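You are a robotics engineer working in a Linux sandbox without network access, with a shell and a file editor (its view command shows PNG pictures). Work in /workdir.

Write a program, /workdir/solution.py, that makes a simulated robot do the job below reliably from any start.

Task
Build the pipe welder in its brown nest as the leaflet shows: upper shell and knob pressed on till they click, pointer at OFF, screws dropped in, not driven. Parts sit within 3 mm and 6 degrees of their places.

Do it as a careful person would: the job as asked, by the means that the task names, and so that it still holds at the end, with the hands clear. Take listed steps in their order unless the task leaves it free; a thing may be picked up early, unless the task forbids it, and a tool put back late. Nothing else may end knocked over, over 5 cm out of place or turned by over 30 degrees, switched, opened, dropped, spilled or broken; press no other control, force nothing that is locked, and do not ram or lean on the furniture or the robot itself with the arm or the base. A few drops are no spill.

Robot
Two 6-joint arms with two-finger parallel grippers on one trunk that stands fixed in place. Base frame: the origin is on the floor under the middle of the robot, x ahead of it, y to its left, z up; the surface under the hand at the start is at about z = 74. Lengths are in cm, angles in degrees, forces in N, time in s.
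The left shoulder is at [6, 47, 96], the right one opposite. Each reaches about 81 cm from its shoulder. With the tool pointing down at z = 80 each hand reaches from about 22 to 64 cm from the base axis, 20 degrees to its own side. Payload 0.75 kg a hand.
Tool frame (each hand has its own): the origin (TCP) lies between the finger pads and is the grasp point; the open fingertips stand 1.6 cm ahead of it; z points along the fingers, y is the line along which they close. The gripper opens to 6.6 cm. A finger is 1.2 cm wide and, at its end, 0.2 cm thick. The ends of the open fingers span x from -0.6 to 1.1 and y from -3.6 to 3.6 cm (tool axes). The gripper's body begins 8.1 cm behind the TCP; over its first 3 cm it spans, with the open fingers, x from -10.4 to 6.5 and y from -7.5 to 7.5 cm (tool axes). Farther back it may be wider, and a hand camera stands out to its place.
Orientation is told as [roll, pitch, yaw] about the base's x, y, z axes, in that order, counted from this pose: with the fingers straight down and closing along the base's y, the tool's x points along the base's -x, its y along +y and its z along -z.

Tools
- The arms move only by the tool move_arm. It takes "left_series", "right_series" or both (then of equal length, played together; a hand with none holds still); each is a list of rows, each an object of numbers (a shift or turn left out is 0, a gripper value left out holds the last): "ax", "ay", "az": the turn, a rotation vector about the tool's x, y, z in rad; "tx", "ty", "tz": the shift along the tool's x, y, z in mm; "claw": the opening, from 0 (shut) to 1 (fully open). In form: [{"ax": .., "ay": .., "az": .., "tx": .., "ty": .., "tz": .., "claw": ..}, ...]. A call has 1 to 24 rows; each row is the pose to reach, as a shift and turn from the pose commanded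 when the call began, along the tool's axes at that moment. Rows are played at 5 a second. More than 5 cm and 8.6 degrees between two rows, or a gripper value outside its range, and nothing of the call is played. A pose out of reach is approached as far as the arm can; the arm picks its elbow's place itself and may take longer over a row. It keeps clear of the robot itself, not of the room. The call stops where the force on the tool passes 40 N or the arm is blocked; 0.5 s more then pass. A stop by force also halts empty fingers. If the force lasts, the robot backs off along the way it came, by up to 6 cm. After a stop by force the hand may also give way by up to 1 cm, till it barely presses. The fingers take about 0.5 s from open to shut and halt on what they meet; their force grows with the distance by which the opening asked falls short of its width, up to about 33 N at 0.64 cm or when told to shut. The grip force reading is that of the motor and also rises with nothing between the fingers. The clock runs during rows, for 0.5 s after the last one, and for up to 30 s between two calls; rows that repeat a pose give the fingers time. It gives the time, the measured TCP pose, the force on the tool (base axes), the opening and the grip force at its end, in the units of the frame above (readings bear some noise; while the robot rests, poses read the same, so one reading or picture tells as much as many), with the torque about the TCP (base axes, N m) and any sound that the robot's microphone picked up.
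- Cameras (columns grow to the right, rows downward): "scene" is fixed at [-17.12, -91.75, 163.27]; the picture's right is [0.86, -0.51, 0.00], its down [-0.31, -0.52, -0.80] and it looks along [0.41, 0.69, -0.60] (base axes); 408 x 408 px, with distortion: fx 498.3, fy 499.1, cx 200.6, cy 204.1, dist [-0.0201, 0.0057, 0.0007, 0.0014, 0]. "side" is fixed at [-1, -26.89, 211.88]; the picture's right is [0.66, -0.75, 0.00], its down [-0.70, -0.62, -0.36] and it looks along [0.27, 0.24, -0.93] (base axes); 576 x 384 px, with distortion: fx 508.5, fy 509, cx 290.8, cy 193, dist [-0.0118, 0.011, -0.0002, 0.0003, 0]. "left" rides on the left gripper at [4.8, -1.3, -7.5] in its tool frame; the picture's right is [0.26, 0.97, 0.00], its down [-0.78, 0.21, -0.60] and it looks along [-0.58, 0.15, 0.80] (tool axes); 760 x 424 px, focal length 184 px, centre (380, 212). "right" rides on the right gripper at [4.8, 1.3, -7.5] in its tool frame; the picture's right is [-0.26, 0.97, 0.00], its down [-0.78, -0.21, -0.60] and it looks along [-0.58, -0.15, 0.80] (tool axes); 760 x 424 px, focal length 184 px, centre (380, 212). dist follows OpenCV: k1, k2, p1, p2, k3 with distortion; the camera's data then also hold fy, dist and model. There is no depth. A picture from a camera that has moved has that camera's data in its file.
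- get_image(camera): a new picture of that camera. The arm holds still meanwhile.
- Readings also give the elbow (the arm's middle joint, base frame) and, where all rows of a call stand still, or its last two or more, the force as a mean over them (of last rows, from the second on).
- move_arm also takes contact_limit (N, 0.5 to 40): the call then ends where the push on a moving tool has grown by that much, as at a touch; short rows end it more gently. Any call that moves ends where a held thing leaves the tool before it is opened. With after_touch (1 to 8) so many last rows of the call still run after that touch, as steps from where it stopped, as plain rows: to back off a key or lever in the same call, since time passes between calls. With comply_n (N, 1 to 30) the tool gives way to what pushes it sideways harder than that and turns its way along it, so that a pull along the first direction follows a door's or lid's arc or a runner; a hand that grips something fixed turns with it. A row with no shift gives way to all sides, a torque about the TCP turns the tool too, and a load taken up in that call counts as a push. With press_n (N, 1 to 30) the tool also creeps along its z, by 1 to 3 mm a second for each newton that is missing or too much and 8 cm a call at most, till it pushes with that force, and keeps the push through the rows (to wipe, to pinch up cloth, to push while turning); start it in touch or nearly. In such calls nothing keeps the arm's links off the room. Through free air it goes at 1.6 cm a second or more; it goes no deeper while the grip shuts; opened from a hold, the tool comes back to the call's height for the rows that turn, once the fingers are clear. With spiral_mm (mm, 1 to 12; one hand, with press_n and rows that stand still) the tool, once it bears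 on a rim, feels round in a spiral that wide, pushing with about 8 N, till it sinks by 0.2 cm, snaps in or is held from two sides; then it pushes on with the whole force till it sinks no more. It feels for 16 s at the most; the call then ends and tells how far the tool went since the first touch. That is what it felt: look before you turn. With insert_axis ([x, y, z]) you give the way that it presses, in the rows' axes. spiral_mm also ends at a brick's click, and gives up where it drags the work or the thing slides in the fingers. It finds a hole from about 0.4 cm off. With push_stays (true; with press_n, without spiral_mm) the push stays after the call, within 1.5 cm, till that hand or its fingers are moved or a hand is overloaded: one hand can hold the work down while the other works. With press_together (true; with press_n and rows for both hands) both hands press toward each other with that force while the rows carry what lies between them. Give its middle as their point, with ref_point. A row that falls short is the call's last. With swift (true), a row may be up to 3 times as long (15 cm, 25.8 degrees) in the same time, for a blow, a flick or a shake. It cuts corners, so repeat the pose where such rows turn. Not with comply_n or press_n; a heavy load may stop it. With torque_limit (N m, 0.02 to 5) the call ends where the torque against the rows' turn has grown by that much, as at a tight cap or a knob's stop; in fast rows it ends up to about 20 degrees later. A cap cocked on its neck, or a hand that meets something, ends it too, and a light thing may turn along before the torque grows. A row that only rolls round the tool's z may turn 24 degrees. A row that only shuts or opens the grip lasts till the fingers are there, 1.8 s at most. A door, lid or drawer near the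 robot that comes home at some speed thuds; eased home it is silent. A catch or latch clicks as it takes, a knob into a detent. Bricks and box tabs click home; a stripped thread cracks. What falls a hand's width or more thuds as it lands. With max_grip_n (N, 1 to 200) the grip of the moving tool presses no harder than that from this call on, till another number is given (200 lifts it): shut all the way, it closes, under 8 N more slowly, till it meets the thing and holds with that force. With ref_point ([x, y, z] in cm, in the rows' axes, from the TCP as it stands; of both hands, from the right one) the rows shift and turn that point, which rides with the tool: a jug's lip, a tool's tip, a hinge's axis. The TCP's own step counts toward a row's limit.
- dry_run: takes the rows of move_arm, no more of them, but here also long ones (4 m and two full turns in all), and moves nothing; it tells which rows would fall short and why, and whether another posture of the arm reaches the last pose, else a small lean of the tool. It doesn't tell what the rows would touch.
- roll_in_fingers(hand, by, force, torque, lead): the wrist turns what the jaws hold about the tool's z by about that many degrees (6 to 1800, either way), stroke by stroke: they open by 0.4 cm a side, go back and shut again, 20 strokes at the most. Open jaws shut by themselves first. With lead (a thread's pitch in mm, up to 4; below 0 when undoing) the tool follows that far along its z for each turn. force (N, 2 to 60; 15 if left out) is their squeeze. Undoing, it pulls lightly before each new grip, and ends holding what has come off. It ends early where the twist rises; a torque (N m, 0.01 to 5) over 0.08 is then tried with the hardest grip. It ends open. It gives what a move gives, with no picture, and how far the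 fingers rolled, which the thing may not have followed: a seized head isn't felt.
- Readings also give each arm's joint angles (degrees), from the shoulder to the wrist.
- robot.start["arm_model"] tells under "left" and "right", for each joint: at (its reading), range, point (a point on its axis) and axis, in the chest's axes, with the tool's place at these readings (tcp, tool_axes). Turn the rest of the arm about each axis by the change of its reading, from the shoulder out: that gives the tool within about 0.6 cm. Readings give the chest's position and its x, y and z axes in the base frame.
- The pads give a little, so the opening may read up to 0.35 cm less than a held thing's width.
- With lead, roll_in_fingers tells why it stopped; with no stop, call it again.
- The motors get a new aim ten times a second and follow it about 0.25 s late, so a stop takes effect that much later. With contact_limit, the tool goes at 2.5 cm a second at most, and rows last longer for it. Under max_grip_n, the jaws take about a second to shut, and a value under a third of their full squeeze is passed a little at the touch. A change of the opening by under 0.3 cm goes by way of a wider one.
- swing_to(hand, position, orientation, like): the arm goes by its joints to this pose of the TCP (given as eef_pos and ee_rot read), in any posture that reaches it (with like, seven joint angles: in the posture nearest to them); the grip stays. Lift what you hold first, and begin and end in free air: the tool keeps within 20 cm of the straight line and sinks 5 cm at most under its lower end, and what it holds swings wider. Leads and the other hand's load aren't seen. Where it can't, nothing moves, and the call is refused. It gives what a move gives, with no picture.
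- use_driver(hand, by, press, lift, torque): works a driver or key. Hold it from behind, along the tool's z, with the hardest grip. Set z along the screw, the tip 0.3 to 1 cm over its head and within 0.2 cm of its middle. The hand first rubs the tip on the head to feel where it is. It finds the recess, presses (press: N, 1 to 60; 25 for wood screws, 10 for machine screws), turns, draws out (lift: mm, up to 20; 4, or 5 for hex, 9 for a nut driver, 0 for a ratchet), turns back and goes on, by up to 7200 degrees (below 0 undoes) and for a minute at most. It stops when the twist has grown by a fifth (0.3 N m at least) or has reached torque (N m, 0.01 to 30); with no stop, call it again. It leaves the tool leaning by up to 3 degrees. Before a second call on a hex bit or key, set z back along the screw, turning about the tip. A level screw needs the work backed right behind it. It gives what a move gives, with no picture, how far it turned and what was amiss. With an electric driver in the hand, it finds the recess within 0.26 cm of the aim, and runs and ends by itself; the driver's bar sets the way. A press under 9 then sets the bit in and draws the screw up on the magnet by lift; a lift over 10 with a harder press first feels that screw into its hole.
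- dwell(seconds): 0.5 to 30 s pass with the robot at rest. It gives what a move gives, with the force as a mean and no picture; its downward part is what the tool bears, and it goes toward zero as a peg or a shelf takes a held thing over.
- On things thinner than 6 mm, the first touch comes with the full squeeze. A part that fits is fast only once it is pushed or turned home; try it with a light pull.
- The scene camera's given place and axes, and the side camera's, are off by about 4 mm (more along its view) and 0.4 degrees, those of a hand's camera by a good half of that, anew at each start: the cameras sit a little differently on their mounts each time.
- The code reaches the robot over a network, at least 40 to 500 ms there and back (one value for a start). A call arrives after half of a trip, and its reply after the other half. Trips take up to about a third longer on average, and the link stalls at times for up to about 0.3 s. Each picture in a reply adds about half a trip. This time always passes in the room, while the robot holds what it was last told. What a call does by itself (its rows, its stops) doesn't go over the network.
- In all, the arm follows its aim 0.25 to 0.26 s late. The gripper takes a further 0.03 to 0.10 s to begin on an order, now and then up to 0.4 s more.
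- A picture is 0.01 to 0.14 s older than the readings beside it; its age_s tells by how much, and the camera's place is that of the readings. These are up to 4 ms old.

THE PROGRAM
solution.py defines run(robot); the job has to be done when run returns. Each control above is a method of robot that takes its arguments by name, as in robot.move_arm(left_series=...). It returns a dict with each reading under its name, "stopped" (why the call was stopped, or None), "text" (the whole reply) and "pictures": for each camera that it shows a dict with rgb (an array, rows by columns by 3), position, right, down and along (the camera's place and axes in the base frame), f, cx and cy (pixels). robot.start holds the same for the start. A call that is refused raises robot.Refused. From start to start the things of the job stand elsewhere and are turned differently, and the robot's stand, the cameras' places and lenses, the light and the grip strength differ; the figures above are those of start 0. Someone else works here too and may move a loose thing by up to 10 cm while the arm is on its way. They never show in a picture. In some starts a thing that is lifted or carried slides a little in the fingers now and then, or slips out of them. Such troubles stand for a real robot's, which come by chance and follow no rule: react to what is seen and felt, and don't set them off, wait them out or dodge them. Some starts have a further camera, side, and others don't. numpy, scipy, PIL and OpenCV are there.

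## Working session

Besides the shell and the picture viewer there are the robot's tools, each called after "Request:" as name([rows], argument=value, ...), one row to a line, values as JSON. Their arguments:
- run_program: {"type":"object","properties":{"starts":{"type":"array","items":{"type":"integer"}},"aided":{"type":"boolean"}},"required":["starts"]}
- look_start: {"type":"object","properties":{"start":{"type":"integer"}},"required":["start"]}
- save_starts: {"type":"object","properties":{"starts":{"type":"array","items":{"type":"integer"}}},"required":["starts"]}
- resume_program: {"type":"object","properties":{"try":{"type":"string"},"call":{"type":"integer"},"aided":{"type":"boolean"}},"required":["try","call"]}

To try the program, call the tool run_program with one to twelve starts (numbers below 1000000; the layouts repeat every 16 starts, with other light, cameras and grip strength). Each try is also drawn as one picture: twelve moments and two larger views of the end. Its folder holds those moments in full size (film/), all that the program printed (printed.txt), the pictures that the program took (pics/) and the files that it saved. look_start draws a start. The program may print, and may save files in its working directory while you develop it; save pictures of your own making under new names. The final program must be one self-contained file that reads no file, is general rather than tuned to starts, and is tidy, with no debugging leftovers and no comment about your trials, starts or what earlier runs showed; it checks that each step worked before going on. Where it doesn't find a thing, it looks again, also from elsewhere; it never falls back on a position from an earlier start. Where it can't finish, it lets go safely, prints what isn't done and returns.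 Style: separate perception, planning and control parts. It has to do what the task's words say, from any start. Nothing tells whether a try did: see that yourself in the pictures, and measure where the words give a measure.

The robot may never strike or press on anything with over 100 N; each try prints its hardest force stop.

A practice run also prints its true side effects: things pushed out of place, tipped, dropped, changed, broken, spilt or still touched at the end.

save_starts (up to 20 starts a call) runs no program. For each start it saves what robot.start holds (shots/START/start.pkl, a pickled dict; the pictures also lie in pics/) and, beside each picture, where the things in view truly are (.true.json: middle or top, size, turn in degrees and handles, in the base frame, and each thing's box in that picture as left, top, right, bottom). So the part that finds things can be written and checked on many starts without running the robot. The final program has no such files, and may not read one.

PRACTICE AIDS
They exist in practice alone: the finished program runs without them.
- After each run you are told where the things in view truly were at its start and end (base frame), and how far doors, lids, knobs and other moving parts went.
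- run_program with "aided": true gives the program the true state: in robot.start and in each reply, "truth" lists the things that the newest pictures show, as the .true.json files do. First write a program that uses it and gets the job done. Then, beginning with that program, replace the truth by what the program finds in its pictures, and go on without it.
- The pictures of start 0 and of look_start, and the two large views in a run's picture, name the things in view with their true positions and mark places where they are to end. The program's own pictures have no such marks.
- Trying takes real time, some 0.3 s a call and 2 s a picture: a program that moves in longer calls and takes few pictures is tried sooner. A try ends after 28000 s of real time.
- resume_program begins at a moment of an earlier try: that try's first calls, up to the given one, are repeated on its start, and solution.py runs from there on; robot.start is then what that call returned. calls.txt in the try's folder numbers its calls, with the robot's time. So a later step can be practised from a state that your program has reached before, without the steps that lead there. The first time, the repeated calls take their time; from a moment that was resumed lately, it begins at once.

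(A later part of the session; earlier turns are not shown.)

Request:
run_program(starts=[80,81,82,83,84,85,86,87,88,89,90,91], aided=true)

```text
start 80: the program ran to its end; ended at 781 s after 491 calls; force stops 0; side effects: pw screw is still touched; picture: runs/034_start80/film.png
truly, at the start (base frame, cm): lower shell middle [32.2, 34.4, 74.9], turned -92.0 degrees; heater unit middle [55.9, 24.5, 75.8], turned 88.0 degrees; lamp keeper middle [28.6, -10.1, 74.6], turned -45.0 degrees; shaft bush middle [42.8, -27.2, 74.6], turned -102.0 degrees; dial thermostat middle [55.0, -13.7, 76.1], turned -174.0 degrees; terminal block middle [63.6, -31.3, 75.0], turned 80.0 degrees; blue capacitor middle [35.0, -38.5, 75.0], turned -126.0 degrees; rocker switch middle [41.3, -18.4, 74.8], turned -116.0 degrees; mains inlet middle [60.5, -11.7, 74.8], turned 171.0 degrees; mica shield middle [58.4, -33.0, 76.0], turned -90.0 degrees; upper shell middle [34.9, -28.7, 74.9], turned -90.0 degrees; pointer knob middle [52.2, -37.9, 75.4], turned 94.0 degrees
truly, at the end (base frame, cm): lower shell middle [44.2, -6.2, 75.9], turned -90.0 degrees; heater unit middle [55.9, 24.5, 75.8], turned 88.0 degrees; green indicator middle [47.7, -21.6, 76.2], turned -90.0 degrees; lamp keeper middle [28.6, -10.1, 74.6], turned -45.0 degrees; shaft bush middle [42.8, -27.2, 74.6], turned -102.0 degrees; dial thermostat middle [55.0, -13.7, 76.1], turned -174.0 degrees; terminal block middle [63.6, -31.3, 75.0], turned 80.0 degrees; blue capacitor middle [35.0, -38.5, 75.0], turned -126.0 degrees; rocker switch middle [41.3, -18.4, 74.8], turned -116.0 degrees; mains inlet middle [60.5, -11.7, 74.8], turned 171.0 degrees; mica shield middle [58.4, -33.0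, 76.0], turned -90.0 degrees; shell screw middle [57.2, 11.9, 74.6], turned -128.0 degrees; shell screw middle [44.4, -1.0, 78.2], turned 106.0 degrees; shell screw middle [39.5, 0.0, 78.2], turned -1.0 degrees; shell screw middle [39.1, -2.9, 80.1], turned 0.0 degrees; shell screw middle [57.7, -5.0, 75.7], turned -90.0 degrees
late

start 81: the program ran to its end; ended at 794 s after 605 calls; force stops 0; side effects: none; picture: runs/034_start81/film.png
truly, at the start (base frame, cm): lower shell middle [31.7, 28.6, 74.9], turned -90.0 degrees; heater unit middle [48.3, 17.2, 75.8], turned -42.0 degrees; green indicator middle [42.7, -26.6, 76.2], turned -90.0 degrees; red indicator middle [42.7, -31.2, 76.2], turned -90.0 degrees; lamp keeper middle [31.9, -37.4, 74.6], turned -10.0 degrees; shaft bush middle [48.3, -24.5, 75.2], turned 22.0 degrees; dial thermostat middle [58.2, -8.1, 76.1], turned 19.0 degrees; terminal block middle [24.6, -11.0, 75.0], turned -118.0 degrees; blue capacitor middle [58.0, -38.3, 74.4], turned -12.0 degrees; rocker switch middle [64.6, -31.5, 74.8], turned -14.0 degrees; mains inlet middle [49.8, -28.5, 75.4], turned 2.0 degrees; mica shield middle [53.4, -38.0, 76.0], turned -90.0 degrees; shell screw middle [52.7, 4.0, 75.7], turned -90.0 degrees; shell screw middle [52.7, 0.5, 75.7], turned -90.0 degrees; shell screw middle [52.7, -3.0, 75.7], turned -90.0 degrees; upper shell middle [28.5, -25.6, 74.9], turned 85.0 degrees
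truly, at the end (base frame, cm): lower shell middle [31.7, 28.6, 74.9], turned -90.0 degrees; heater unit middle [48.3, 17.2, 75.8], turned -42.0 degrees; green indicator middle [42.7, -26.6, 76.2], turned -90.0 degrees; red indicator middle [42.7, -31.2, 76.2], turned -90.0 degrees; lamp keeper middle [31.9, -37.4, 74.6], turned -10.0 degrees; shaft bush middle [48.3, -24.5, 75.2], turned 22.0 degrees; dial thermostat middle [58.2, -8.1, 76.1], turned 19.0 degrees; terminal block middle [24.6, -11.0, 75.0], turned -118.0 degrees; blue capacitor middle [58.0, -38.3, 74.4], turned -12.0 degrees; rocker switch middle [64.6, -31.5, 74.8], turned -14.0 degrees; mains inlet middle [49.8, -28.5, 75.4], turned 2.0 degrees; mica shield middle [53.4, -38.0, 76.0], turned -90.0 degrees; shell screw middle [52.7, 4.0, 75.7], turned -105.0 degrees; shell screw middle [52.7, 0.5, 75.7], turned -105.0 degrees; shell screw middle [52.7, -3.0, 75.7], turned -105.0 degrees; shell screw middle [52.7, -6.5, 75.7], turned -102.0 degrees
late

start 82: the program ran to its end; ended at 815 s after 554 calls; force stops 0; side effects: none; picture: runs/034_start82/film.png
truly, at the start (base frame, cm): lower shell middle [30.3, 34.2, 74.9], turned -156.0 degrees; heater unit middle [45.8, 12.2, 75.8], turned 0.0 degrees; green indicator middle [42.7, -26.6, 76.2], turned -90.0 degrees; lamp keeper middle [63.0, -34.9, 74.6], turned -105.0 degrees; shaft bush middle [35.9, -23.2, 74.6], turned 17.0 degrees; dial thermostat middle [50.8, -29.1, 76.7], turned 13.0 degrees; terminal block middle [56.3, -20.1, 75.0], turned 28.0 degrees; blue capacitor middle [47.9, -0.7, 75.0], turned -85.0 degrees; rocker switch middle [38.4, -27.8, 74.8], turned -172.0 degrees; mains inlet middle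 [67.7, -32.4, 74.8], turned -8.0 degrees; mica shield middle [53.4, -38.0, 76.0], turned -90.0 degrees; upper shell middle [28.2, -34.4, 74.9], turned -103.0 degrees; pointer knob middle [47.5, -36.8, 75.4], turned 108.0 degrees; leaflet middle [71.8, -0.3, 87.3], turned -86.0 degrees
truly, at the end (base frame, cm): lower shell middle [30.3, 34.2, 74.9], turned -156.0 degrees; heater unit middle [45.8, 12.2, 75.8], turned 0.0 degrees; lamp keeper middle [63.0, -34.9, 74.6], turned -105.0 degrees; shaft bush middle [35.9, -23.2, 74.6], turned 17.0 degrees; dial thermostat middle [50.8, -29.1, 76.7], turned 13.0 degrees; terminal block middle [56.3, -20.1, 75.0], turned 28.0 degrees; blue capacitor middle [47.9, -0.7, 75.0], turned -85.0 degrees; rocker switch middle [38.4, -27.8, 74.8], turned -172.0 degrees; mains inlet middle [67.7, -32.4, 74.8], turned -8.0 degrees; mica shield middle [53.4, -38.0, 76.0], turned -90.0 degrees; shell screw middle [52.7, 4.0, 75.7], turned -123.0 degrees; shell screw middle [52.7, 0.5, 75.7], turned -105.0 degrees; shell screw middle [52.7, -3.0, 75.7], turned -58.0 degrees; shell screw middle [52.7, -6.6, 75.7], turned -88.0 degrees; shell screw middle [52.7, -10.0, 75.7], turned -88.0 degrees; upper shell middle [28.2, -34.4, 74.9], turned -103.0 degrees
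late

start 83: the program ran to its end; ended at 801 s after 609 calls; force stops 0; side effects: none; picture: runs/034_start83/film.png
truly, at the start (base frame, cm): lower shell middle [30.7, 33.2, 74.9], turned -100.0 degrees; heater unit middle [48.5, 28.9, 76.0], turned 105.0 degrees; green indicator middle [42.7, -16.6, 76.2], turned -90.0 degrees; red indicator middle [42.7, -21.2, 76.2], turned -90.0 degrees; lamp keeper middle [23.2, -2.0, 74.6], turned -72.0 degrees; shaft bush middle [47.6, 6.2, 74.6], turned -27.0 degrees; dial thermostat middle [47.8, -22.5, 76.7], turned 51.0 degrees; terminal block middle [57.5, -6.9, 75.0], turned -38.0 degrees; blue capacitor middle [35.6, -29.9, 75.0], turned 140.0 degrees; rocker switch middle [65.0, -21.0, 74.8], turned -8.0 degrees; mains inlet middle [53.1, -10.1, 74.8], turned 12.0 degrees; mica shield middle [53.4, -28.0, 76.0], turned -90.0 degrees; upper shell middle [29.2, -17.6, 74.9], turned -100.0 degrees; pointer knob middle [44.6, -27.6, 75.4], turned -97.0 degrees; leaflet middle [72.1, 8.5, 87.3], turned -86.0 degrees; black test lead middle [33.7, -47.6, 74.2]
truly, at the end (base frame, cm): lower shell middle [39.2, -1.2, 75.9], turned -90.0 degrees; heater unit middle [48.5, 28.9, 76.0], turned 104.0 degrees; green indicator middle [42.7, -16.6, 76.2], turned -90.0 degrees; red indicator middle [42.7, -21.2, 76.2], turned -90.0 degrees; lamp keeper middle [23.2, -2.0, 74.6], turned -72.0 degrees; shaft bush middle [47.6, 6.2, 74.6], turned -27.0 degrees; dial thermostat middle [47.8, -22.5, 76.7], turned 51.0 degrees; terminal block middle [57.5, -6.9, 75.0], turned -38.0 degrees; blue capacitor middle [35.6, -29.9, 75.0], turned 140.0 degrees; rocker switch middle [65.0, -21.0, 74.8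], turned -8.0 degrees; mains inlet middle [53.1, -10.1, 74.8], turned 12.0 degrees; mica shield middle [53.4, -28.0, 76.0], turned -90.0 degrees; shell screw middle [37.4, 10.6, 75.2], turned 33.0 degrees; shell screw middle [34.4, 5.0, 78.2], turned -118.0 degrees; shell screw middle [34.3, 2.1, 78.2], turned -81.0 degrees; shell screw middle [36.5, 1.8, 79.0], turned 87.0 degrees
late

start 84: the program ran to its end; ended at 770 s after 586 calls; force stops 0; side effects: none; picture: runs/034_start84/film.png
truly, at the start (base frame, cm): lower shell middle [34.2, 28.7, 74.9], turned -173.0 degrees; heater unit middle [54.2, 30.2, 76.1], turned -12.0 degrees; green indicator middle [47.7, -26.6, 76.2], turned -90.0 degrees; red indicator middle [47.7, -31.2, 76.2], turned -90.0 degrees; lamp keeper middle [32.3, -11.8, 74.6], turned 73.0 degrees; shaft bush middle [52.3, -36.7, 75.2], turned -106.0 degrees; dial thermostat middle [54.1, -29.6, 76.7], turned 165.0 degrees; terminal block middle [54.1, -21.4, 75.0], turned -92.0 degrees; blue capacitor middle [66.3, -30.9, 75.0], turned -29.0 degrees; rocker switch middle [75.3, -32.5, 74.8], turned -171.0 degrees; mains inlet middle [43.3, -31.0, 74.8], turned 84.0 degrees; mica shield middle [58.4, -38.0, 76.0], turned -90.0 degrees; upper shell middle [34.1, -30.9, 74.9], turned -89.0 degrees; pointer knob middle [41.1, -42.7, 74.8], turned -174.0 degrees
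truly, at the end (base frame, cm): lower shell middle [34.2, 28.7, 74.9], turned -173.0 degrees; heater unit middle [54.2, 30.2, 76.1], turned -12.0 degrees; green indicator middle [47.7, -26.6, 76.2], turned -90.0 degrees; red indicator middle [47.7, -31.2, 76.2], turned -90.0 degrees; lamp keeper middle [32.3, -11.8, 74.6], turned 73.0 degrees; shaft bush middle [52.3, -36.7, 75.2], turned -106.0 degrees; dial thermostat middle [54.1, -29.6, 76.7], turned 165.0 degrees; terminal block middle [54.1, -21.4, 75.0], turned -92.0 degrees; blue capacitor middle [66.3, -30.9, 75.0], turned -29.0 degrees; rocker switch middle [75.3, -32.5, 74.8], turned -171.0 degrees; mains inlet middle [43.3, -31.0, 74.8], turned 84.0 degrees; mica shield middle [58.4, -38.0, 76.0], turned -90.0 degrees; shell screw middle [57.7, 4.0, 75.7], turned -75.0 degrees; shell screw middle [57.7, 0.5, 75.7], turned -75.0 degrees; shell screw middle [57.7, -3.0, 75.7], turned -105.0 degrees; shell screw middle [57.7, -10.0, 75.7], turned -105.0 degrees
late

start 85: the program ran to its end; ended at 824 s after 486 calls; force stops 0; side effects: none; picture: runs/034_start85/film.png
truly, at the start (base frame, cm): lower shell middle [33.8, 26.1, 74.9], turned -101.0 degrees; heater unit middle [51.0, 22.3, 75.8], turned 10.0 degrees; green indicator middle [47.7, -26.6, 76.2], turned -90.0 degrees; red indicator middle [47.7, -31.2, 76.2], turned -90.0 degrees; lamp keeper middle [29.6, -16.1, 74.6], turned -95.0 degrees; shaft bush middle [55.4, -27.9, 75.2], turned -151.0 degrees; dial thermostat middle [31.3, -9.9, 76.1], turned -55.0 degrees; terminal block middle [51.6, -25.3, 75.6], turned 110.0 degrees; blue capacitor middle [53.4, -35.1, 75.6], turned 43.0 degrees; rocker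 switch middle [36.9, -42.8, 74.8], turned 31.0 degrees; mains inlet middle [49.1, -34.9, 75.4], turned -10.0 degrees; mica shield middle [58.4, -38.0, 76.0], turned -90.0 degrees; upper shell middle [32.7, -31.6, 74.9], turned -95.0 degrees; pointer knob middle [54.9, -44.3, 74.8], turned 65.0 degrees
truly, at the end (base frame, cm): lower shell middle [33.8, 26.1, 74.9], turned -101.0 degrees; heater unit middle [51.0, 22.3, 75.8], turned 10.0 degrees; lamp keeper middle [29.6, -16.1, 74.6], turned -95.0 degrees; shaft bush middle [55.4, -27.9, 75.2], turned -151.0 degrees; dial thermostat middle [31.3, -9.9, 76.1], turned -55.0 degrees; terminal block middle [51.6, -25.3, 75.6], turned 110.0 degrees; blue capacitor middle [53.4, -35.1, 75.6], turned 43.0 degrees; rocker switch middle [36.9, -42.8, 74.8], turned 31.0 degrees; mains inlet middle [49.1, -34.9, 75.4], turned -10.0 degrees; mica shield middle [58.4, -38.0, 76.0], turned -90.0 degrees; shell screw middle [57.7, 4.0, 75.7], turned -103.0 degrees; shell screw middle [57.7, 0.5, 75.7], turned -90.0 degrees; shell screw middle [57.7, -3.0, 75.7], turned -59.0 degrees; shell screw middle [57.7, -6.6, 75.7], turned -92.0 degrees; shell screw middle [57.7, -10.0, 75.7], turned -90.0 degrees; upper shell middle [32.7, -31.6, 74.9], turned -95.0 degrees
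late

start 86: the program ran to its end; ended at 791 s after 507 calls; force stops 1, the hardest at 40 N; side effects: pw screw is still touched; picture: runs/034_start86/film.png
truly, at the start (base frame, cm): lower shell middle [31.3, 42.9, 74.9], turned 2.0 degrees; heater unit middle [54.7, 29.2, 75.8], turned 83.0 degrees; green indicator middle [42.7, -26.6, 76.2], turned -90.0 degrees; red indicator middle [42.7, -31.2, 76.2], turned -90.0 degrees; lamp keeper middle [50.4, -18.8, 74.6], turned 121.0 degrees; shaft bush middle [62.0, -29.9, 74.6], turned 126.0 degrees; dial thermostat middle [56.6, -18.9, 76.1], turned 59.0 degrees; terminal block middle [46.5, -29.4, 75.6], turned -26.0 degrees; blue capacitor middle [25.9, -22.7, 75.0], turned -132.0 degrees; rocker switch middle [43.2, -23.4, 75.2], turned -30.0 degrees; mains inlet middle [60.8, -34.4, 74.8], turned 5.0 degrees; mica shield middle [53.4, -38.0, 76.0], turned -90.0 degrees; upper shell middle [28.5, -33.3, 74.9], turned -87.0 degrees; pointer knob middle [33.3, -44.3, 74.8], turned -160.0 degrees
truly, at the end (base frame, cm): lower shell middle [39.2, -11.2, 75.9], turned -90.0 degrees; heater unit middle [54.7, 29.2, 75.8], turned 83.0 degrees; green indicator middle [42.7, -26.6, 76.2], turned -90.0 degrees; red indicator middle [42.7, -31.2, 76.2], turned -90.0 degrees; lamp keeper middle [50.4, -18.8, 74.6], turned 121.0 degrees; shaft bush middle [62.0, -29.9, 74.6], turned 126.0 degrees; dial thermostat middle [56.6, -18.9, 76.1], turned 59.0 degrees; terminal block middle [46.5, -29.4, 75.6], turned -26.0 degrees; blue capacitor middle [25.9, -22.7, 75.0], turned -132.0 degrees; rocker switch middle [43.2, -23.4, 75.2], turned -30.0 degrees; mains inlet middle [60.8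, -34.4, 74.8], turned 5.0 degrees; mica shield middle [53.4, -38.0, 76.0], turned -90.0 degrees; shell screw middle [44.2, -6.6, 78.2], turned -117.0 degrees; shell screw middle [49.8, -8.4, 74.3], turned -139.0 degrees; shell screw middle [34.3, -7.8, 78.2], turned -114.0 degrees; shell screw middle [55.0, -8.5, 74.2], turned -11.0 degrees
late

start 87: the program ran to its end; ended at 774 s after 531 calls; force stops 0; side effects: none; picture: runs/034_start87/film.png
truly, at the start (base frame, cm): lower shell middle [32.3, 33.8, 74.9], turned -86.0 degrees; heater unit middle [54.5, 36.6, 75.9], turned 124.0 degrees; green indicator middle [47.7, -21.6, 76.2], turned -90.0 degrees; red indicator middle [47.7, -26.2, 76.2], turned -90.0 degrees; lamp keeper middle [31.1, -14.0, 74.6], turned 85.0 degrees; shaft bush middle [66.6, -35.8, 74.6], turned -168.0 degrees; dial thermostat middle [58.3, -14.0, 76.1], turned -2.0 degrees; terminal block middle [53.1, -37.1, 75.6], turned 117.0 degrees; blue capacitor middle [50.5, -32.0, 75.6], turned -141.0 degrees; rocker switch middle [28.7, -10.0, 74.8], turned -15.0 degrees; mains inlet middle [57.9, -29.7, 75.4], turned 157.0 degrees; mica shield middle [58.4, -33.0, 76.0], turned -90.0 degrees; upper shell middle [33.9, -27.6, 74.9], turned -85.0 degrees; pointer knob middle [43.6, -34.3, 75.1], turned -125.0 degrees
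truly, at the end (base frame, cm): lower shell middle [32.3, 33.8, 74.9], turned -86.0 degrees; heater unit middle [54.5, 36.6, 75.9], turned 124.0 degrees; green indicator middle [47.7, -21.6, 76.2], turned -90.0 degrees; red indicator middle [47.7, -26.2, 76.2], turned -90.0 degrees; lamp keeper middle [31.1, -14.0, 74.6], turned 85.0 degrees; shaft bush middle [66.6, -35.8, 74.6], turned -168.0 degrees; dial thermostat middle [58.3, -14.0, 76.1], turned -2.0 degrees; terminal block middle [53.1, -37.1, 75.6], turned 117.0 degrees; blue capacitor middle [50.5, -32.0, 75.6], turned -141.0 degrees; rocker switch middle [28.7, -10.0, 74.8], turned -15.0 degrees; mains inlet middle [57.9, -29.7, 75.4], turned 157.0 degrees; mica shield middle [58.4, -33.0, 76.0], turned -90.0 degrees; shell screw middle [57.7, 9.0, 75.7], turned -74.0 degrees; shell screw middle [57.7, 5.5, 75.7], turned -75.0 degrees; shell screw middle [57.7, -1.5, 75.7], turned -105.0 degrees; shell screw middle [57.7, -5.0, 75.7], turned -105.0 degrees
late

start 88: the program ran to its end; ended at 811 s after 677 calls; force stops 0; side effects: none; picture: runs/034_start88/film.png
truly, at the start (base frame, cm): lower shell middle [30.8, 32.6, 74.9], turned 174.0 degrees; heater unit middle [36.4, 15.2, 75.9], turned 8.0 degrees; green indicator middle [42.7, -36.6, 76.2], turned -90.0 degrees; red indicator middle [42.7, -41.2, 76.2], turned -90.0 degrees; lamp keeper middle [25.5, -29.7, 74.6], turned -149.0 degrees; shaft bush middle [63.3, -46.6, 74.6], turned -110.0 degrees; dial thermostat middle [38.3, -51.1, 76.4], turned 112.0 degrees; terminal block middle [61.8, -31.3, 75.0], turned 74.0 degrees; blue capacitor middle [52.2, -26.8, 75.0], turned 19.0 degrees; rocker switch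 middle [57.4, -36.9, 75.1], turned -45.0 degrees; mains inlet middle [25.4, -20.0, 74.8], turned 70.0 degrees; mica shield middle [53.4, -48.0, 76.0], turned -90.0 degrees; upper shell middle [29.2, -43.3, 74.9], turned -89.0 degrees; pointer knob middle [47.4, -52.7, 75.4], turned -164.0 degrees
truly, at the end (base frame, cm): lower shell middle [30.8, 32.6, 74.9], turned 174.0 degrees; heater unit middle [36.4, 15.2, 75.9], turned 8.0 degrees; green indicator middle [42.7, -36.6, 76.2], turned -90.0 degrees; red indicator middle [42.7, -41.2, 76.2], turned -90.0 degrees; lamp keeper middle [25.5, -29.7, 74.6], turned -149.0 degrees; shaft bush middle [63.3, -46.6, 74.6], turned -110.0 degrees; dial thermostat middle [38.3, -51.1, 76.4], turned 112.0 degrees; terminal block middle [61.8, -31.3, 75.0], turned 74.0 degrees; blue capacitor middle [52.2, -26.8, 75.0], turned 19.0 degrees; rocker switch middle [57.4, -36.9, 75.1], turned -45.0 degrees; mains inlet middle [25.4, -20.0, 74.8], turned 70.0 degrees; mica shield middle [53.4, -48.0, 76.0], turned -90.0 degrees; shell screw middle [52.7, -6.1, 75.7], turned -87.0 degrees; shell screw middle [48.2, -8.4, 74.2], turned -56.0 degrees; shell screw middle [52.7, -13.0, 75.7], turned -90.0 degrees; shell screw middle [52.7, -16.5, 75.7], turned -102.0 degrees
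late

start 89: the program ran to its end; ended at 802 s after 504 calls; force stops 0; side effects: none; picture: runs/034_start89/film.png
truly, at the start (base frame, cm): lower shell middle [25.8, 23.3, 74.9], turned 98.0 degrees; heater unit middle [44.0, 20.0, 75.8], turned 6.0 degrees; green indicator middle [37.7, -31.6, 76.2], turned -90.0 degrees; red indicator middle [37.7, -36.2, 76.2], turned -90.0 degrees; lamp keeper middle [57.3, -37.2, 74.6], turned -140.0 degrees; shaft bush middle [53.4, -47.0, 74.6], turned 39.0 degrees; dial thermostat middle [22.2, -26.3, 76.1], turned 34.0 degrees; terminal block middle [33.5, -44.1, 75.0], turned -177.0 degrees; blue capacitor middle [45.4, -39.0, 75.6], turned 99.0 degrees; rocker switch middle [41.0, -33.5, 75.4], turned 146.0 degrees; mains inlet middle [44.4, -22.4, 74.8], turned 168.0 degrees; mica shield middle [48.4, -43.0, 76.0], turned -90.0 degrees; upper shell middle [23.4, -40.3, 74.9], turned -101.0 degrees; pointer knob middle [34.8, -49.0, 75.1], turned -22.0 degrees; leaflet middle [65.7, -8.6, 87.3], turned -88.0 degrees; black test plug middle [42.1, -60.0, 74.6], turned -90.0 degrees
truly, at the end (base frame, cm): lower shell middle [34.2, -16.3, 75.9], turned -91.0 degrees; heater unit middle [44.0, 20.0, 75.8], turned 6.0 degrees; green indicator middle [37.7, -31.6, 76.2], turned -90.0 degrees; red indicator middle [37.7, -36.2, 76.2], turned -90.0 degrees; lamp keeper middle [57.3, -37.2, 74.6], turned -140.0 degrees; shaft bush middle [53.4, -47.0, 74.6], turned 39.0 degrees; dial thermostat middle [22.2, -26.3, 76.1], turned 34.0 degrees; terminal block middle [33.5, -44.1, 75.0], turned -177.0 degrees; blue capacitor middle [45.4, -39.0, 75.6], turned 99.0 degrees; rocker switch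 middle [41.0, -33.5, 75.4], turned 146.0 degrees; mains inlet middle [44.4, -22.4, 74.8], turned 168.0 degrees; mica shield middle [48.4, -43.0, 76.0], turned -90.0 degrees; shell screw middle [39.2, -11.6, 78.2], turned 120.0 degrees; shell screw middle [31.1, -27.9, 74.2], turned 176.0 degrees; upper shell middle [34.2, -16.3, 77.9], turned -90.0 degrees; pointer knob middle [34.8, -49.0, 75.1], turned -22.0 degrees
late

start 90: the program ran to its end; ended at 813 s after 506 calls; force stops 0; side effects: none; picture: runs/034_start90/film.png
truly, at the start (base frame, cm): lower shell middle [33.0, 40.2, 74.9], turned -102.0 degrees; heater unit middle [55.0, 22.7, 75.8], turned -65.0 degrees; green indicator middle [47.7, -21.6, 76.2], turned -90.0 degrees; red indicator middle [47.7, -26.2, 76.2], turned -90.0 degrees; lamp keeper middle [61.5, -12.2, 74.6], turned 168.0 degrees; shaft bush middle [62.9, -22.2, 74.6], turned -85.0 degrees; dial thermostat middle [53.5, -22.8, 76.7], turned -152.0 degrees; terminal block middle [51.4, -37.5, 75.6], turned -27.0 degrees; blue capacitor middle [55.0, -39.8, 74.4], turned 91.0 degrees; rocker switch middle [67.8, -37.8, 74.8], turned -177.0 degrees; mains inlet middle [30.3, -5.6, 74.8], turned -99.0 degrees; mica shield middle [58.4, -33.0, 76.0], turned -90.0 degrees; upper shell middle [34.0, -29.4, 74.9], turned -94.0 degrees; pointer knob middle [46.9, -31.0, 75.4], turned -126.0 degrees; leaflet middle [77.9, 4.2, 87.3], turned -85.0 degrees
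truly, at the end (base frame, cm): lower shell middle [33.0, 40.2, 74.9], turned -102.0 degrees; heater unit middle [55.0, 22.7, 75.8], turned -65.0 degrees; green indicator middle [47.7, -21.6, 76.2], turned -90.0 degrees; red indicator middle [47.7, -26.2, 76.2], turned -90.0 degrees; lamp keeper middle [61.5, -12.2, 74.6], turned 168.0 degrees; shaft bush middle [62.9, -22.2, 74.6], turned -85.0 degrees; dial thermostat middle [53.5, -22.8, 76.7], turned -152.0 degrees; terminal block middle [51.4, -37.5, 75.6], turned -27.0 degrees; blue capacitor middle [55.0, -39.8, 74.4], turned 91.0 degrees; rocker switch middle [67.8, -37.8, 74.8], turned -177.0 degrees; mains inlet middle [30.3, -5.6, 74.8], turned -99.0 degrees; mica shield middle [58.4, -33.0, 76.0], turned -90.0 degrees; shell screw middle [57.7, 9.0, 75.7], turned -74.0 degrees; shell screw middle [57.9, 5.2, 75.9], turned -59.0 degrees; shell screw middle [57.7, 2.0, 75.7], turned -77.0 degrees; shell screw middle [57.7, -1.5, 75.7], turned -104.0 degrees
late

start 91: the program ran to its end; ended at 808 s after 634 calls; force stops 0; side effects: none; picture: runs/034_start91/film.png
truly, at the start (base frame, cm): lower shell middle [30.6, 24.2, 74.9], turned -100.0 degrees; heater unit middle [43.5, 15.0, 76.4], turned 93.0 degrees; green indicator middle [42.7, -31.6, 76.2], turned -90.0 degrees; red indicator middle [42.7, -36.2, 76.2], turned -90.0 degrees; lamp keeper middle [57.6, -47.4, 75.0], turned -89.0 degrees; shaft bush middle [51.0, -19.3, 74.6], turned 139.0 degrees; dial thermostat middle [27.5, -5.8, 76.1], turned 127.0 degrees; terminal block middle [56.6, -36.8, 75.6], turned 118.0 degrees; blue capacitor middle [38.7, -46.2, 75.3], turned 97.0 degrees; rocker switch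 middle [55.2, -20.1, 74.8], turned 100.0 degrees; mains inlet middle [30.6, -30.1, 74.8], turned 29.0 degrees; mica shield middle [53.4, -43.0, 76.0], turned -90.0 degrees; upper shell middle [29.6, -40.4, 74.9], turned -91.0 degrees; pointer knob middle [38.5, -40.6, 75.1], turned -119.0 degrees; black test plug middle [47.1, -60.0, 74.6], turned -90.0 degrees; black test lead middle [33.7, -62.6, 74.2]
truly, at the end (base frame, cm): lower shell middle [30.6, 24.2, 74.9], turned -100.0 degrees; heater unit middle [43.5, 15.0, 76.4], turned 93.0 degrees; lamp keeper middle [57.6, -47.4, 75.0], turned -89.0 degrees; shaft bush middle [51.0, -19.3, 74.6], turned 139.0 degrees; dial thermostat middle [27.5, -5.8, 76.1], turned 127.0 degrees; terminal block middle [56.6, -36.8, 75.6], turned 118.0 degrees; blue capacitor middle [38.7, -46.2, 75.3], turned 97.0 degrees; rocker switch middle [55.2, -20.1, 74.8], turned 100.0 degrees; mains inlet middle [30.6, -30.1, 74.8], turned 29.0 degrees; mica shield middle [53.4, -43.0, 76.0], turned -90.0 degrees; shell screw middle [52.7, -1.0, 75.7], turned -75.0 degrees; shell screw middle [52.7, -4.5, 75.7], turned -88.0 degrees; shell screw middle [47.7, -9.4, 74.2], turned -165.0 degrees; shell screw middle [52.7, -11.4, 75.7], turned -90.0 degrees; shell screw middle [52.7, -14.9, 75.7], turned -89.0 degrees; upper shell middle [29.6, -40.4, 74.9], turned -91.0 degrees
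late
```

```bash
cd /workdir; for s in 81 84 87 90 82 85 88 91; do echo "=== $s closings: $(grep -c CLOSE runs/034_start$s/log.txt) angles: $(grep CLOSE runs/034_start$s/log.txt | awk '{print int($4/10)*10}' | sort -n | uniq -c | tr '\n' ' ')"; grep -E "HIT|jammed|WEDGE|UNWEDGED|MISHAP|grip | out |upright|litter" runs/034_start$s/log.txt | cut -c1-150 | head -30; done
```

```text
=== 81 closings: 160 angles:     160 40 
=== 84 closings: 160 angles:     160 40 
=== 87 closings: 140 angles:     140 40 
=== 90 closings: 130 angles:     130 40 
349 c208 MISHAP stopped in row 1 (left hand): the held thing left the tool; the commanded pose is now the measured one 
532 c324 MISHAP stopped in row 1 (left hand): the held thing left the tool; the commanded pose is now the measured one 
=== 82 closings: 150 angles:      50 0      60 10      30 30      10 70 
=== 85 closings: 130 angles:      50 0      40 10      40 30 
=== 88 closings: 175 angles:     135 0      40 10 
231 c177 CLOSE 0 right 24 [0.28 -0.18 -0.74] [-0.00 0.10 0.10] [-0.00 -0.06 -0.01] 6 0.43 14.00 HIT 
231 c177 grip screw 2 0.43 14.00 1.10 
235 c181 out [0.33 0.29 1.70] [5.20 5.30 -3.90] 0.43 13.70 
236 c182 UNWEDGED True 
=== 91 closings: 174 angles:     114 0      50 10       1 50       9 60 
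716 c560 CLOSE 0 right 32 [-0.42 0.16 -0.73] [0.00 -0.10 0.10] [-0.01 0.03 -0.01] 4 0.44 11.90 HIT 
716 c560 grip screw 3 0.44 11.90 1.00 
719 c564 out [-0.39 -0.23 1.38] [3.80 3.00 -3.90] 0.44 12.80 
721 c565 UNWEDGED True 
```

```bash
cd /workdir; for s in 80 83 86 89; do echo "=== $s"; grep -E "STEP|DEVDROP|MISHAP|upright|litter|PLAN|grip screw|TRUTH|jammed|CRASH" runs/034_start$s/log.txt | grep -v "shell" | cut -c1-130 | head -60; done
```

```text
=== 80
163 c91 PLAN screw 1 left 0.55 24 0 True 13.80 
183 c101 grip screw 1 0.45 9.70 0.00 
189 c105 DEVDROP [-6.75 13.50 5.90] 
191 c107 MISHAP the screw 1 slipped out 
200 c112 upright [0.06 0.11 -0.01] [-7.00 13.52 1.76] 0.00 
200 c112 litter 0.54 0.54 [-9.04 13.50 0.62] 87.14 
200 c112 PLAN screw 1 left 0.55 52 0 True 69.35 
221 c125 grip screw 1 0.21 2.60 3.20 
221 c125 MISHAP the fingers missed the screw 1 
238 c132 upright [0.10 0.08 -0.01] [-9.38 13.50 1.78] 0.00 
238 c132 litter 0.83 0.83 [-9.94 12.84 0.62] 87.14 
238 c132 PLAN screw 1 left 0.30 90 0 False 77.64 
267 c155 grip screw 1 0.00 17.20 4.00 
267 c155 MISHAP the fingers missed the screw 1 
278 c160 upright [0.12] [-10.62 12.12 1.38] 0.00 
278 c160 litter 0.84 0.84 [-9.84 13.04 0.62] 87.14 
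278 c160 MISHAP no hand can take the screw 1 as it lies 
291 c165 upright [0.11 0.08 -0.05] [-9.50 13.50 1.78] 0.00 
291 c165 litter 0.84 0.84 [-9.84 13.00 0.62] 87.14 
291 c165 MISHAP no hand can take the screw 1 as it lies 
304 c170 upright [0.13 0.11 0.00] [-10.62 12.12 1.38] 0.00 
304 c170 litter 0.84 0.84 [-9.90 13.00 0.62] 87.14 
304 c170 MISHAP no hand can take the screw 1 as it lies 
304 c170 TRUTH screw 1 [0.01 8.59 -2.56] yaw 0 tilt 0 
304 c170 STEP screw 1 False cpu 15.50 
311 c172 PLAN screw 2 left 0.55 24 0 True 15.53 
328 c183 grip screw 2 0.45 11.50 2.00 
341 c193 DEVDROP [4.17 0.04 7.84] 
343 c195 MISHAP the screw 2 slipped out 
352 c200 upright [0.16 0.50 0.31] [3.00 0.14 4.24] 0.02 
352 c200 litter 0.88 0.88 [2.80 0.19 5.04] 87.14 
352 c200 PLAN screw 2 left 0.55 40 0 True 45.64 
378 c217 grip screw 2 0.49 11.40 1.20 
441 c264 upright [0.07 0.19 0.02] [3.06 0.17 4.23] 0.04 
441 c264 litter 0.14 0.23 [1.12 1.75 2.38] 0.00 
452 c268 upright [-0.04 0.08 -0.02] [-3.50 13.52 1.76] 0.00 
452 c268 litter 0.25 0.25 [-1.12 13.56 1.90] 87.14 
465 c278 upright [0.33 0.16 -0.00 0.04 -0.02] [-12.00 1.50 2.38] 0.00 
465 c278 litter 0.97 0.97 [-4.82 -0.18 1.22] 87.14 
476 c282 upright [0.19] [-4.62 -1.38 2.38] 0.00 
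476 c282 litter 0.90 0.90 [-4.84 -0.16 1.22] 87.14 
476 c282 PLAN screw 2 left 0.55 46 0 True 63.79 
499 c296 grip screw 2 0.45 21.80 1.70 
535 c325 TRUTH screw 2 [-0.09 0.01 -0.04] yaw -4 tilt 0 
535 c325 STEP screw 2 True cpu 25.16 
535 c325 PLAN screw 3 left 0.55 32 0 True 22.19 
557 c340 grip screw 3 0.42 22.30 1.20 
567 c347 DEVDROP [1.35 2.61 6.91] 
569 c349 MISHAP the screw 3 slipped out 
578 c354 upright [-0.04] [-0.88 3.25 2.38] 0.00 
578 c354 litter 0.82 0.82 [2.16 4.04 5.04] 87.14 
578 c354 PLAN screw 3 right 0.55 90 0 False 46.26 
600 c365 grip screw 3 0.45 9.20 1.30 
633 c385 upright [0.08] [29.62 -2.75 1.38] 0.00 
633 c385 litter 0.86 0.86 [29.90 -5.06 0.22] 87.14 
633 c385 PLAN screw 3 right 0.55 46 0 True 53.54 
652 c397 grip screw 3 0.49 11.70 1.70 
689 c425 TRUTH screw 3 [-0.01 0.02 -0.04] yaw 3 tilt 0 
689 c425 STEP screw 3 True cpu 29.65 
689 c425 PLAN screw 4 right 0.55 32 0 True 27.55 
=== 83
152 c94 PLAN screw 2 left 0.55 16 0 True 9.38 
164 c103 grip screw 2 0.42 10.10 -0.40 
175 c113 DEVDROP [4.34 -0.09 7.93] 
177 c115 MISHAP the screw 2 slipped out 
185 c120 upright [-0.02 0.21 0.23] [3.48 -0.29 4.50] 0.00 
185 c120 litter 0.86 0.86 [2.79 -0.44 5.05] 87.14 
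185 c120 PLAN screw 2 left 0.55 52 0 True 69.65 
204 c133 grip screw 2 0.45 11.00 1.40 
282 c212 TRUTH screw 2 [0.42 -0.78 0.78] yaw -1 tilt 86 
282 c212 STEP screw 2 True cpu 10.11 
282 c212 PLAN screw 3 left 0.55 16 0 True 9.39 
294 c221 grip screw 3 0.45 11.10 0.10 
301 c226 DEVDROP [1.38 2.53 7.10] 
303 c228 MISHAP the screw 3 slipped out 
311 c233 upright [0.13] [0.12 0.38 2.38] 0.00 
311 c233 litter 0.69 0.69 [-0.40 0.98 1.22] 87.14 
311 c233 PLAN screw 3 left 0.55 70 0 False 45.12 
329 c245 grip screw 3 0.49 15.10 1.50 
366 c267 upright [0.17] [-21.50 -3.88 1.38] 0.00 
366 c267 litter 0.83 0.83 [-22.07 -2.93 0.22] 87.14 
366 c267 PLAN screw 3 left 0.55 46 0 True 53.63 
384 c280 grip screw 3 0.49 14.80 6.00 
494 c385 TRUTH screw 3 [-0.16 0.12 -0.04] yaw 1 tilt 5 
494 c385 STEP screw 3 True cpu 15.35 
494 c385 PLAN screw 4 left 0.55 16 0 True 13.13 
508 c394 grip screw 4 0.43 32.80 0.20 
513 c399 DEVDROP [3.55 13.49 6.43] 
516 c401 MISHAP the screw 4 slipped out 
524 c406 upright [0.26 0.71 0.52] [3.50 13.52 1.76] 0.00 
524 c406 PLAN screw 4 left 0.55 16 0 True 23.13 
537 c415 grip screw 4 0.49 14.20 1.10 
602 c482 TRUTH screw 4 [-0.05 0.10 -0.06] yaw 0 tilt 0 
602 c482 STEP screw 4 True cpu 18.26 
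602 c482 PLAN screw 5 left 0.55 32 0 True 18.63 
617 c493 grip screw 5 0.47 14.50 0.40 
619 c494 jammed 0 [-0.13 -0.00 -1.21] [9.60 -11.80 -7.50] 
625 c500 jammed 0.80 [-0.16 0.08 -0.69] [2.50 -3.80 -8.60] 
632 c504 MISHAP stopped in row 6 (left hand): the held thing left the tool; the commanded pose is now the measured one 
643 c511 upright [0.48 0.36 0.54] [6.70 13.42 2.21] 0.00 
643 c511 litter 0.48 0.64 [6.62 13.25 3.06] 0.00 
643 c511 PLAN screw 5 left 0.55 24 0 True 26.89 
655 c521 grip screw 5 0.44 10.60 -0.10 
657 c522 MISHAP stopped in row 3 (left hand): the held thing left the tool; the commanded pose is now the measured one 
668 c529 upright [0.56 0.32 0.56] [6.70 13.42 2.21] 0.00 
668 c529 PLAN screw 5 left 0.55 24 0 True 37.82 
681 c538 grip screw 5 0.36 8.30 -0.40 
683 c539 jammed 0 [-0.06 0.14 -1.22] [8.40 -7.80 -7.70] 
687 c542 jammed 0.80 [-0.13 0.08 -1.08] [-5.80 6.70 -9.70] 
709 c557 DEVDROP [14.86 3.16 7.71] 
711 c559 MISHAP the screw 5 slipped out 
725 c565 upright [0.14 0.25 0.06] [13.52 3.41 4.23] 0.04 
725 c565 litter 0.35 0.35 [16.49 5.92 1.22] 111.89 
734 c569 upright [0.08 0.22 0.14] [13.52 3.41 4.23] 0.04 
734 c569 litter 0.27 0.27 [13.13 1.50 5.03] 87.14 
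743 c573 upright [-0.12 0.08 0.00] [7.00 13.52 1.76] 0.00 
743 c573 litter 0.36 0.36 [8.92 13.88 0.62] 101.57 
755 c583 upright [0.34 0.17 0.02 0.07 -0.04] [28.50 8.00 3.37] 0.00 
755 c583 litter 0.82 0.82 [13.00 -2.02 1.22] 87.14 
765 c587 upright [0.19] [13.00 -3.25 2.38] 0.00 
765 c587 litter 0.94 0.94 [13.05 -2.00 1.22] 87.14 
=== 86
144 c87 PLAN screw 4 right 0.55 16 0 True 9.40 
155 c95 grip screw 4 0.44 10.60 0.30 
163 c100 DEVDROP [4.08 2.39 7.50] 
166 c103 MISHAP stopped in row 4 (right hand): the held thing left the tool; the commanded pose is now the measured one 
176 c109 upright [-0.02] [2.63 4.00 6.21] 0.00 
176 c109 litter 0.23 0.23 [3.63 5.16 5.06] 87.14 
185 c113 upright [0.07 0.13 0.32] [5.65 -5.81 4.70] 0.00 
185 c113 litter 0.31 0.32 [5.65 -5.81 4.70] 0.00 
194 c117 upright [-0.02 0.11 -0.02] [3.50 13.52 1.76] 0.00 
194 c117 litter 0.43 0.43 [6.13 14.00 1.90] 87.14 
208 c127 upright [0.28 0.22 0.06 0.05 -0.03] [14.88 2.00 6.11] 0.00 
208 c127 litter 0.75 0.75 [-0.22 0.80 1.22] 87.14 
218 c131 upright [0.26] [-0.12 0.88 2.38] 0.00 
218 c131 litter 0.53 0.53 [-0.29 0.49 1.39] 69.60 
218 c131 PLAN screw 4 left 0.55 90 0 False 72.22 
232 c135 MISHAP stopped in row 7 (left hand): the force on the tool passed its limit at 40 N (the readings are from after the stop
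244 c142 upright [0.20] [-0.25 0.00 2.38] 0.00 
244 c142 litter 0.81 0.81 [-0.19 0.69 1.22] 87.14 
244 c142 PLAN screw 4 left 0.30 90 0 False 58.92 
271 c166 grip screw 4 0.10 26.50 5.30 
304 c186 upright [0.22] [-31.50 -3.88 1.38] 0.00 
304 c186 litter 0.86 0.86 [-32.03 -2.78 0.22] 87.14 
304 c186 PLAN screw 4 left 0.55 46 0 True 58.37 
323 c200 grip screw 4 0.47 11.30 5.20 
393 c265 TRUTH screw 4 [-0.09 -0.07 -0.06] yaw 7 tilt 0 
393 c265 STEP screw 4 True cpu 19.02 
393 c265 PLAN screw 5 right 0.55 16 0 True 9.37 
413 c275 grip screw 5 0.44 11.50 0.90 
419 c280 DEVDROP [6.26 13.43 5.85] 
421 c282 MISHAP the screw 5 slipped out 
431 c287 upright [-0.03 0.10 0.01] [7.00 13.52 1.76] 0.00 
431 c287 litter 0.39 0.39 [5.44 15.75 0.22] 87.14 
439 c291 upright [0.11 0.17 0.06] [13.51 3.38 4.26] 0.02 
439 c291 litter 0.19 0.27 [15.00 3.75 5.82] 0.00 
449 c295 upright [0.02 0.12 -0.02] [7.00 13.52 1.76] 0.00 
449 c295 litter 0.55 0.55 [5.45 15.79 0.22] 87.14 
449 c295 MISHAP no hand can take the screw 5 as it lies 
462 c300 upright [0.01 0.12 -0.03] [7.00 13.52 1.76] 0.00 
462 c300 litter 0.66 0.66 [5.47 15.77 0.22] 87.14 
462 c300 MISHAP no hand can take the screw 5 as it lies 
474 c305 upright [0.00 0.10 -0.03] [7.00 13.52 1.76] 0.00 
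474 c305 litter 0.69 0.69 [5.47 15.73 0.22] 87.14 
474 c305 MISHAP no hand can take the screw 5 as it lies 
487 c310 upright [0.01 0.10 -0.03] [7.00 13.52 1.76] 0.00 
487 c310 litter 0.64 0.64 [5.47 15.77 0.22] 87.14 
487 c310 MISHAP no hand can take the screw 5 as it lies 
500 c315 upright [0.00 0.11 -0.03] [7.00 13.52 1.76] 0.00 
500 c315 litter 0.65 0.65 [5.40 15.80 0.22] 87.14 
500 c315 MISHAP no hand can take the screw 5 as it lies 
500 c315 TRUTH screw 5 [-8.69 -8.51 -0.06] yaw 7 tilt 0 
500 c315 STEP screw 5 False cpu 29.21 
507 c317 PLAN screw 1 left 0.55 24 0 True 13.87 
522 c326 grip screw 1 0.44 11.30 -0.30 
535 c336 DEVDROP [4.95 4.86 8.37] 
537 c338 MISHAP the screw 1 slipped out 
551 c344 upright [0.14 0.15 0.13] [3.49 4.95 4.24] 0.02 
551 c344 litter 0.78 0.78 [5.52 3.88 5.04] 87.14 
551 c344 PLAN screw 1 right 0.55 46 0 True 59.83 
572 c356 grip screw 1 0.47 11.20 2.20 
631 c403 upright [0.17 0.23 0.35] [3.63 4.32 4.49] 0.00 
=== 89
193 c112 PLAN screw 5 right 0.55 16 0 True 9.90 
206 c122 grip screw 5 0.41 33.00 0.70 
212 c127 DEVDROP [7.12 13.26 5.71] 
214 c129 MISHAP the screw 5 slipped out 
223 c134 upright [0.30 0.76 0.60] [7.00 13.52 1.76] 0.00 
223 c134 PLAN screw 5 right 0.55 16 0 True 19.90 
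236 c143 grip screw 5 0.43 33.40 -1.20 
263 c168 TRUTH screw 5 [0.02 -0.04 -0.05] yaw -2 tilt 5 
263 c168 STEP screw 5 True cpu 11.62 
263 c168 PLAN screw 1 right 0.55 16 0 True 9.69 
276 c176 grip screw 1 0.43 14.20 0.80 
288 c186 DEVDROP [2.26 4.97 7.95] 
290 c188 MISHAP the screw 1 slipped out 
298 c193 upright [0.17 0.18 0.15] [3.62 4.93 4.22] 0.03 
298 c193 litter 0.32 0.33 [1.38 4.50 6.08] 0.00 
307 c197 upright [0.11 0.20 0.09] [3.62 4.93 4.22] 0.03 
307 c197 litter 0.37 0.37 [1.48 3.51 5.03] 69.09 
317 c201 upright [0.14 0.11 0.11] [-6.62 13.75 3.06] 0.00 
317 c201 litter 0.41 0.41 [-9.65 13.58 0.58] 100.03 
331 c211 upright [0.31 0.15 0.07 0.06 -0.03] [16.25 6.25 2.38] 0.00 
331 c211 litter 0.94 0.94 [-1.42 7.14 1.22] 87.14 
342 c215 upright [0.15] [-1.75 7.50 2.38] 0.00 
342 c215 litter 0.90 0.90 [-1.43 7.11 1.22] 87.14 
342 c215 PLAN screw 1 right 0.30 90 0 False 46.11 
361 c228 grip screw 1 0.00 26.60 0.90 
361 c228 MISHAP the fingers missed the screw 1 
375 c234 upright [0.18] [-1.75 7.50 2.38] 0.00 
375 c234 litter 0.92 0.92 [-1.42 7.12 1.22] 87.14 
375 c234 PLAN screw 1 right 0.55 90 0 False 46.10 
402 c256 grip screw 1 0.49 17.50 4.00 
436 c276 upright [0.05] [20.00 -2.00 1.38] 0.00 
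436 c276 litter 0.93 0.93 [20.07 -3.19 0.22] 87.14 
436 c276 PLAN screw 1 right 0.55 52 0 True 61.69 
457 c292 grip screw 1 0.49 17.50 1.00 
501 c325 upright [0.29 0.62 0.46] [3.63 4.94 4.24] 0.02 
501 c325 TRUTH screw 1 [-0.03 0.06 -0.04] yaw 0 tilt 5 
501 c325 STEP screw 1 True cpu 24.37 
501 c325 PLAN screw 2 right 0.55 16 0 True 9.62 
516 c335 grip screw 2 0.43 14.10 0.20 
525 c341 DEVDROP [0.26 5.41 7.68] 
527 c343 MISHAP the screw 2 slipped out 
535 c348 upright [0.14] [0.25 3.00 2.38] 0.00 
535 c348 litter 0.57 0.57 [0.25 4.12 1.22] 87.14 
535 c348 MISHAP no hand can take the screw 2 as it lies 
547 c353 upright [0.29] [0.25 4.38 2.38] 0.00 
547 c353 litter 0.39 0.45 [0.25 4.38 2.38] 0.00 
557 c357 upright [0.39 0.25 0.03] [1.38 0.62 6.10] 0.00 
557 c357 litter 0.24 0.55 [1.38 0.62 6.10] 0.00 
557 c357 PLAN screw 2 right 0.55 16 0 True 19.16 
569 c366 grip screw 2 0.19 0.00 -1.40 
569 c366 MISHAP the fingers missed the screw 2 
578 c372 upright [0.30 0.23 0.07] [0.38 2.88 2.38] 0.00 
578 c372 litter 0.37 0.46 [0.38 2.88 2.38] 0.00 
589 c376 upright [-0.07 0.10 0.01] [-3.50 13.52 1.76] 0.00 
589 c376 litter 0.34 0.34 [-1.06 13.54 1.90] 87.14 
601 c386 upright [0.38 0.18 0.01 0.05 0.04] [3.50 13.25 3.06] 0.00 
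601 c386 litter 0.65 0.65 [0.32 4.18 1.22] 87.14 
612 c390 upright [0.28] [0.25 4.50 2.38] 0.00 
612 c390 litter 0.42 0.44 [0.25 4.50 2.38] 0.00 
663 c424 upright [0.30 0.11 -0.04 0.04 -0.04] [19.75 30.12 1.38] 0.00 
```

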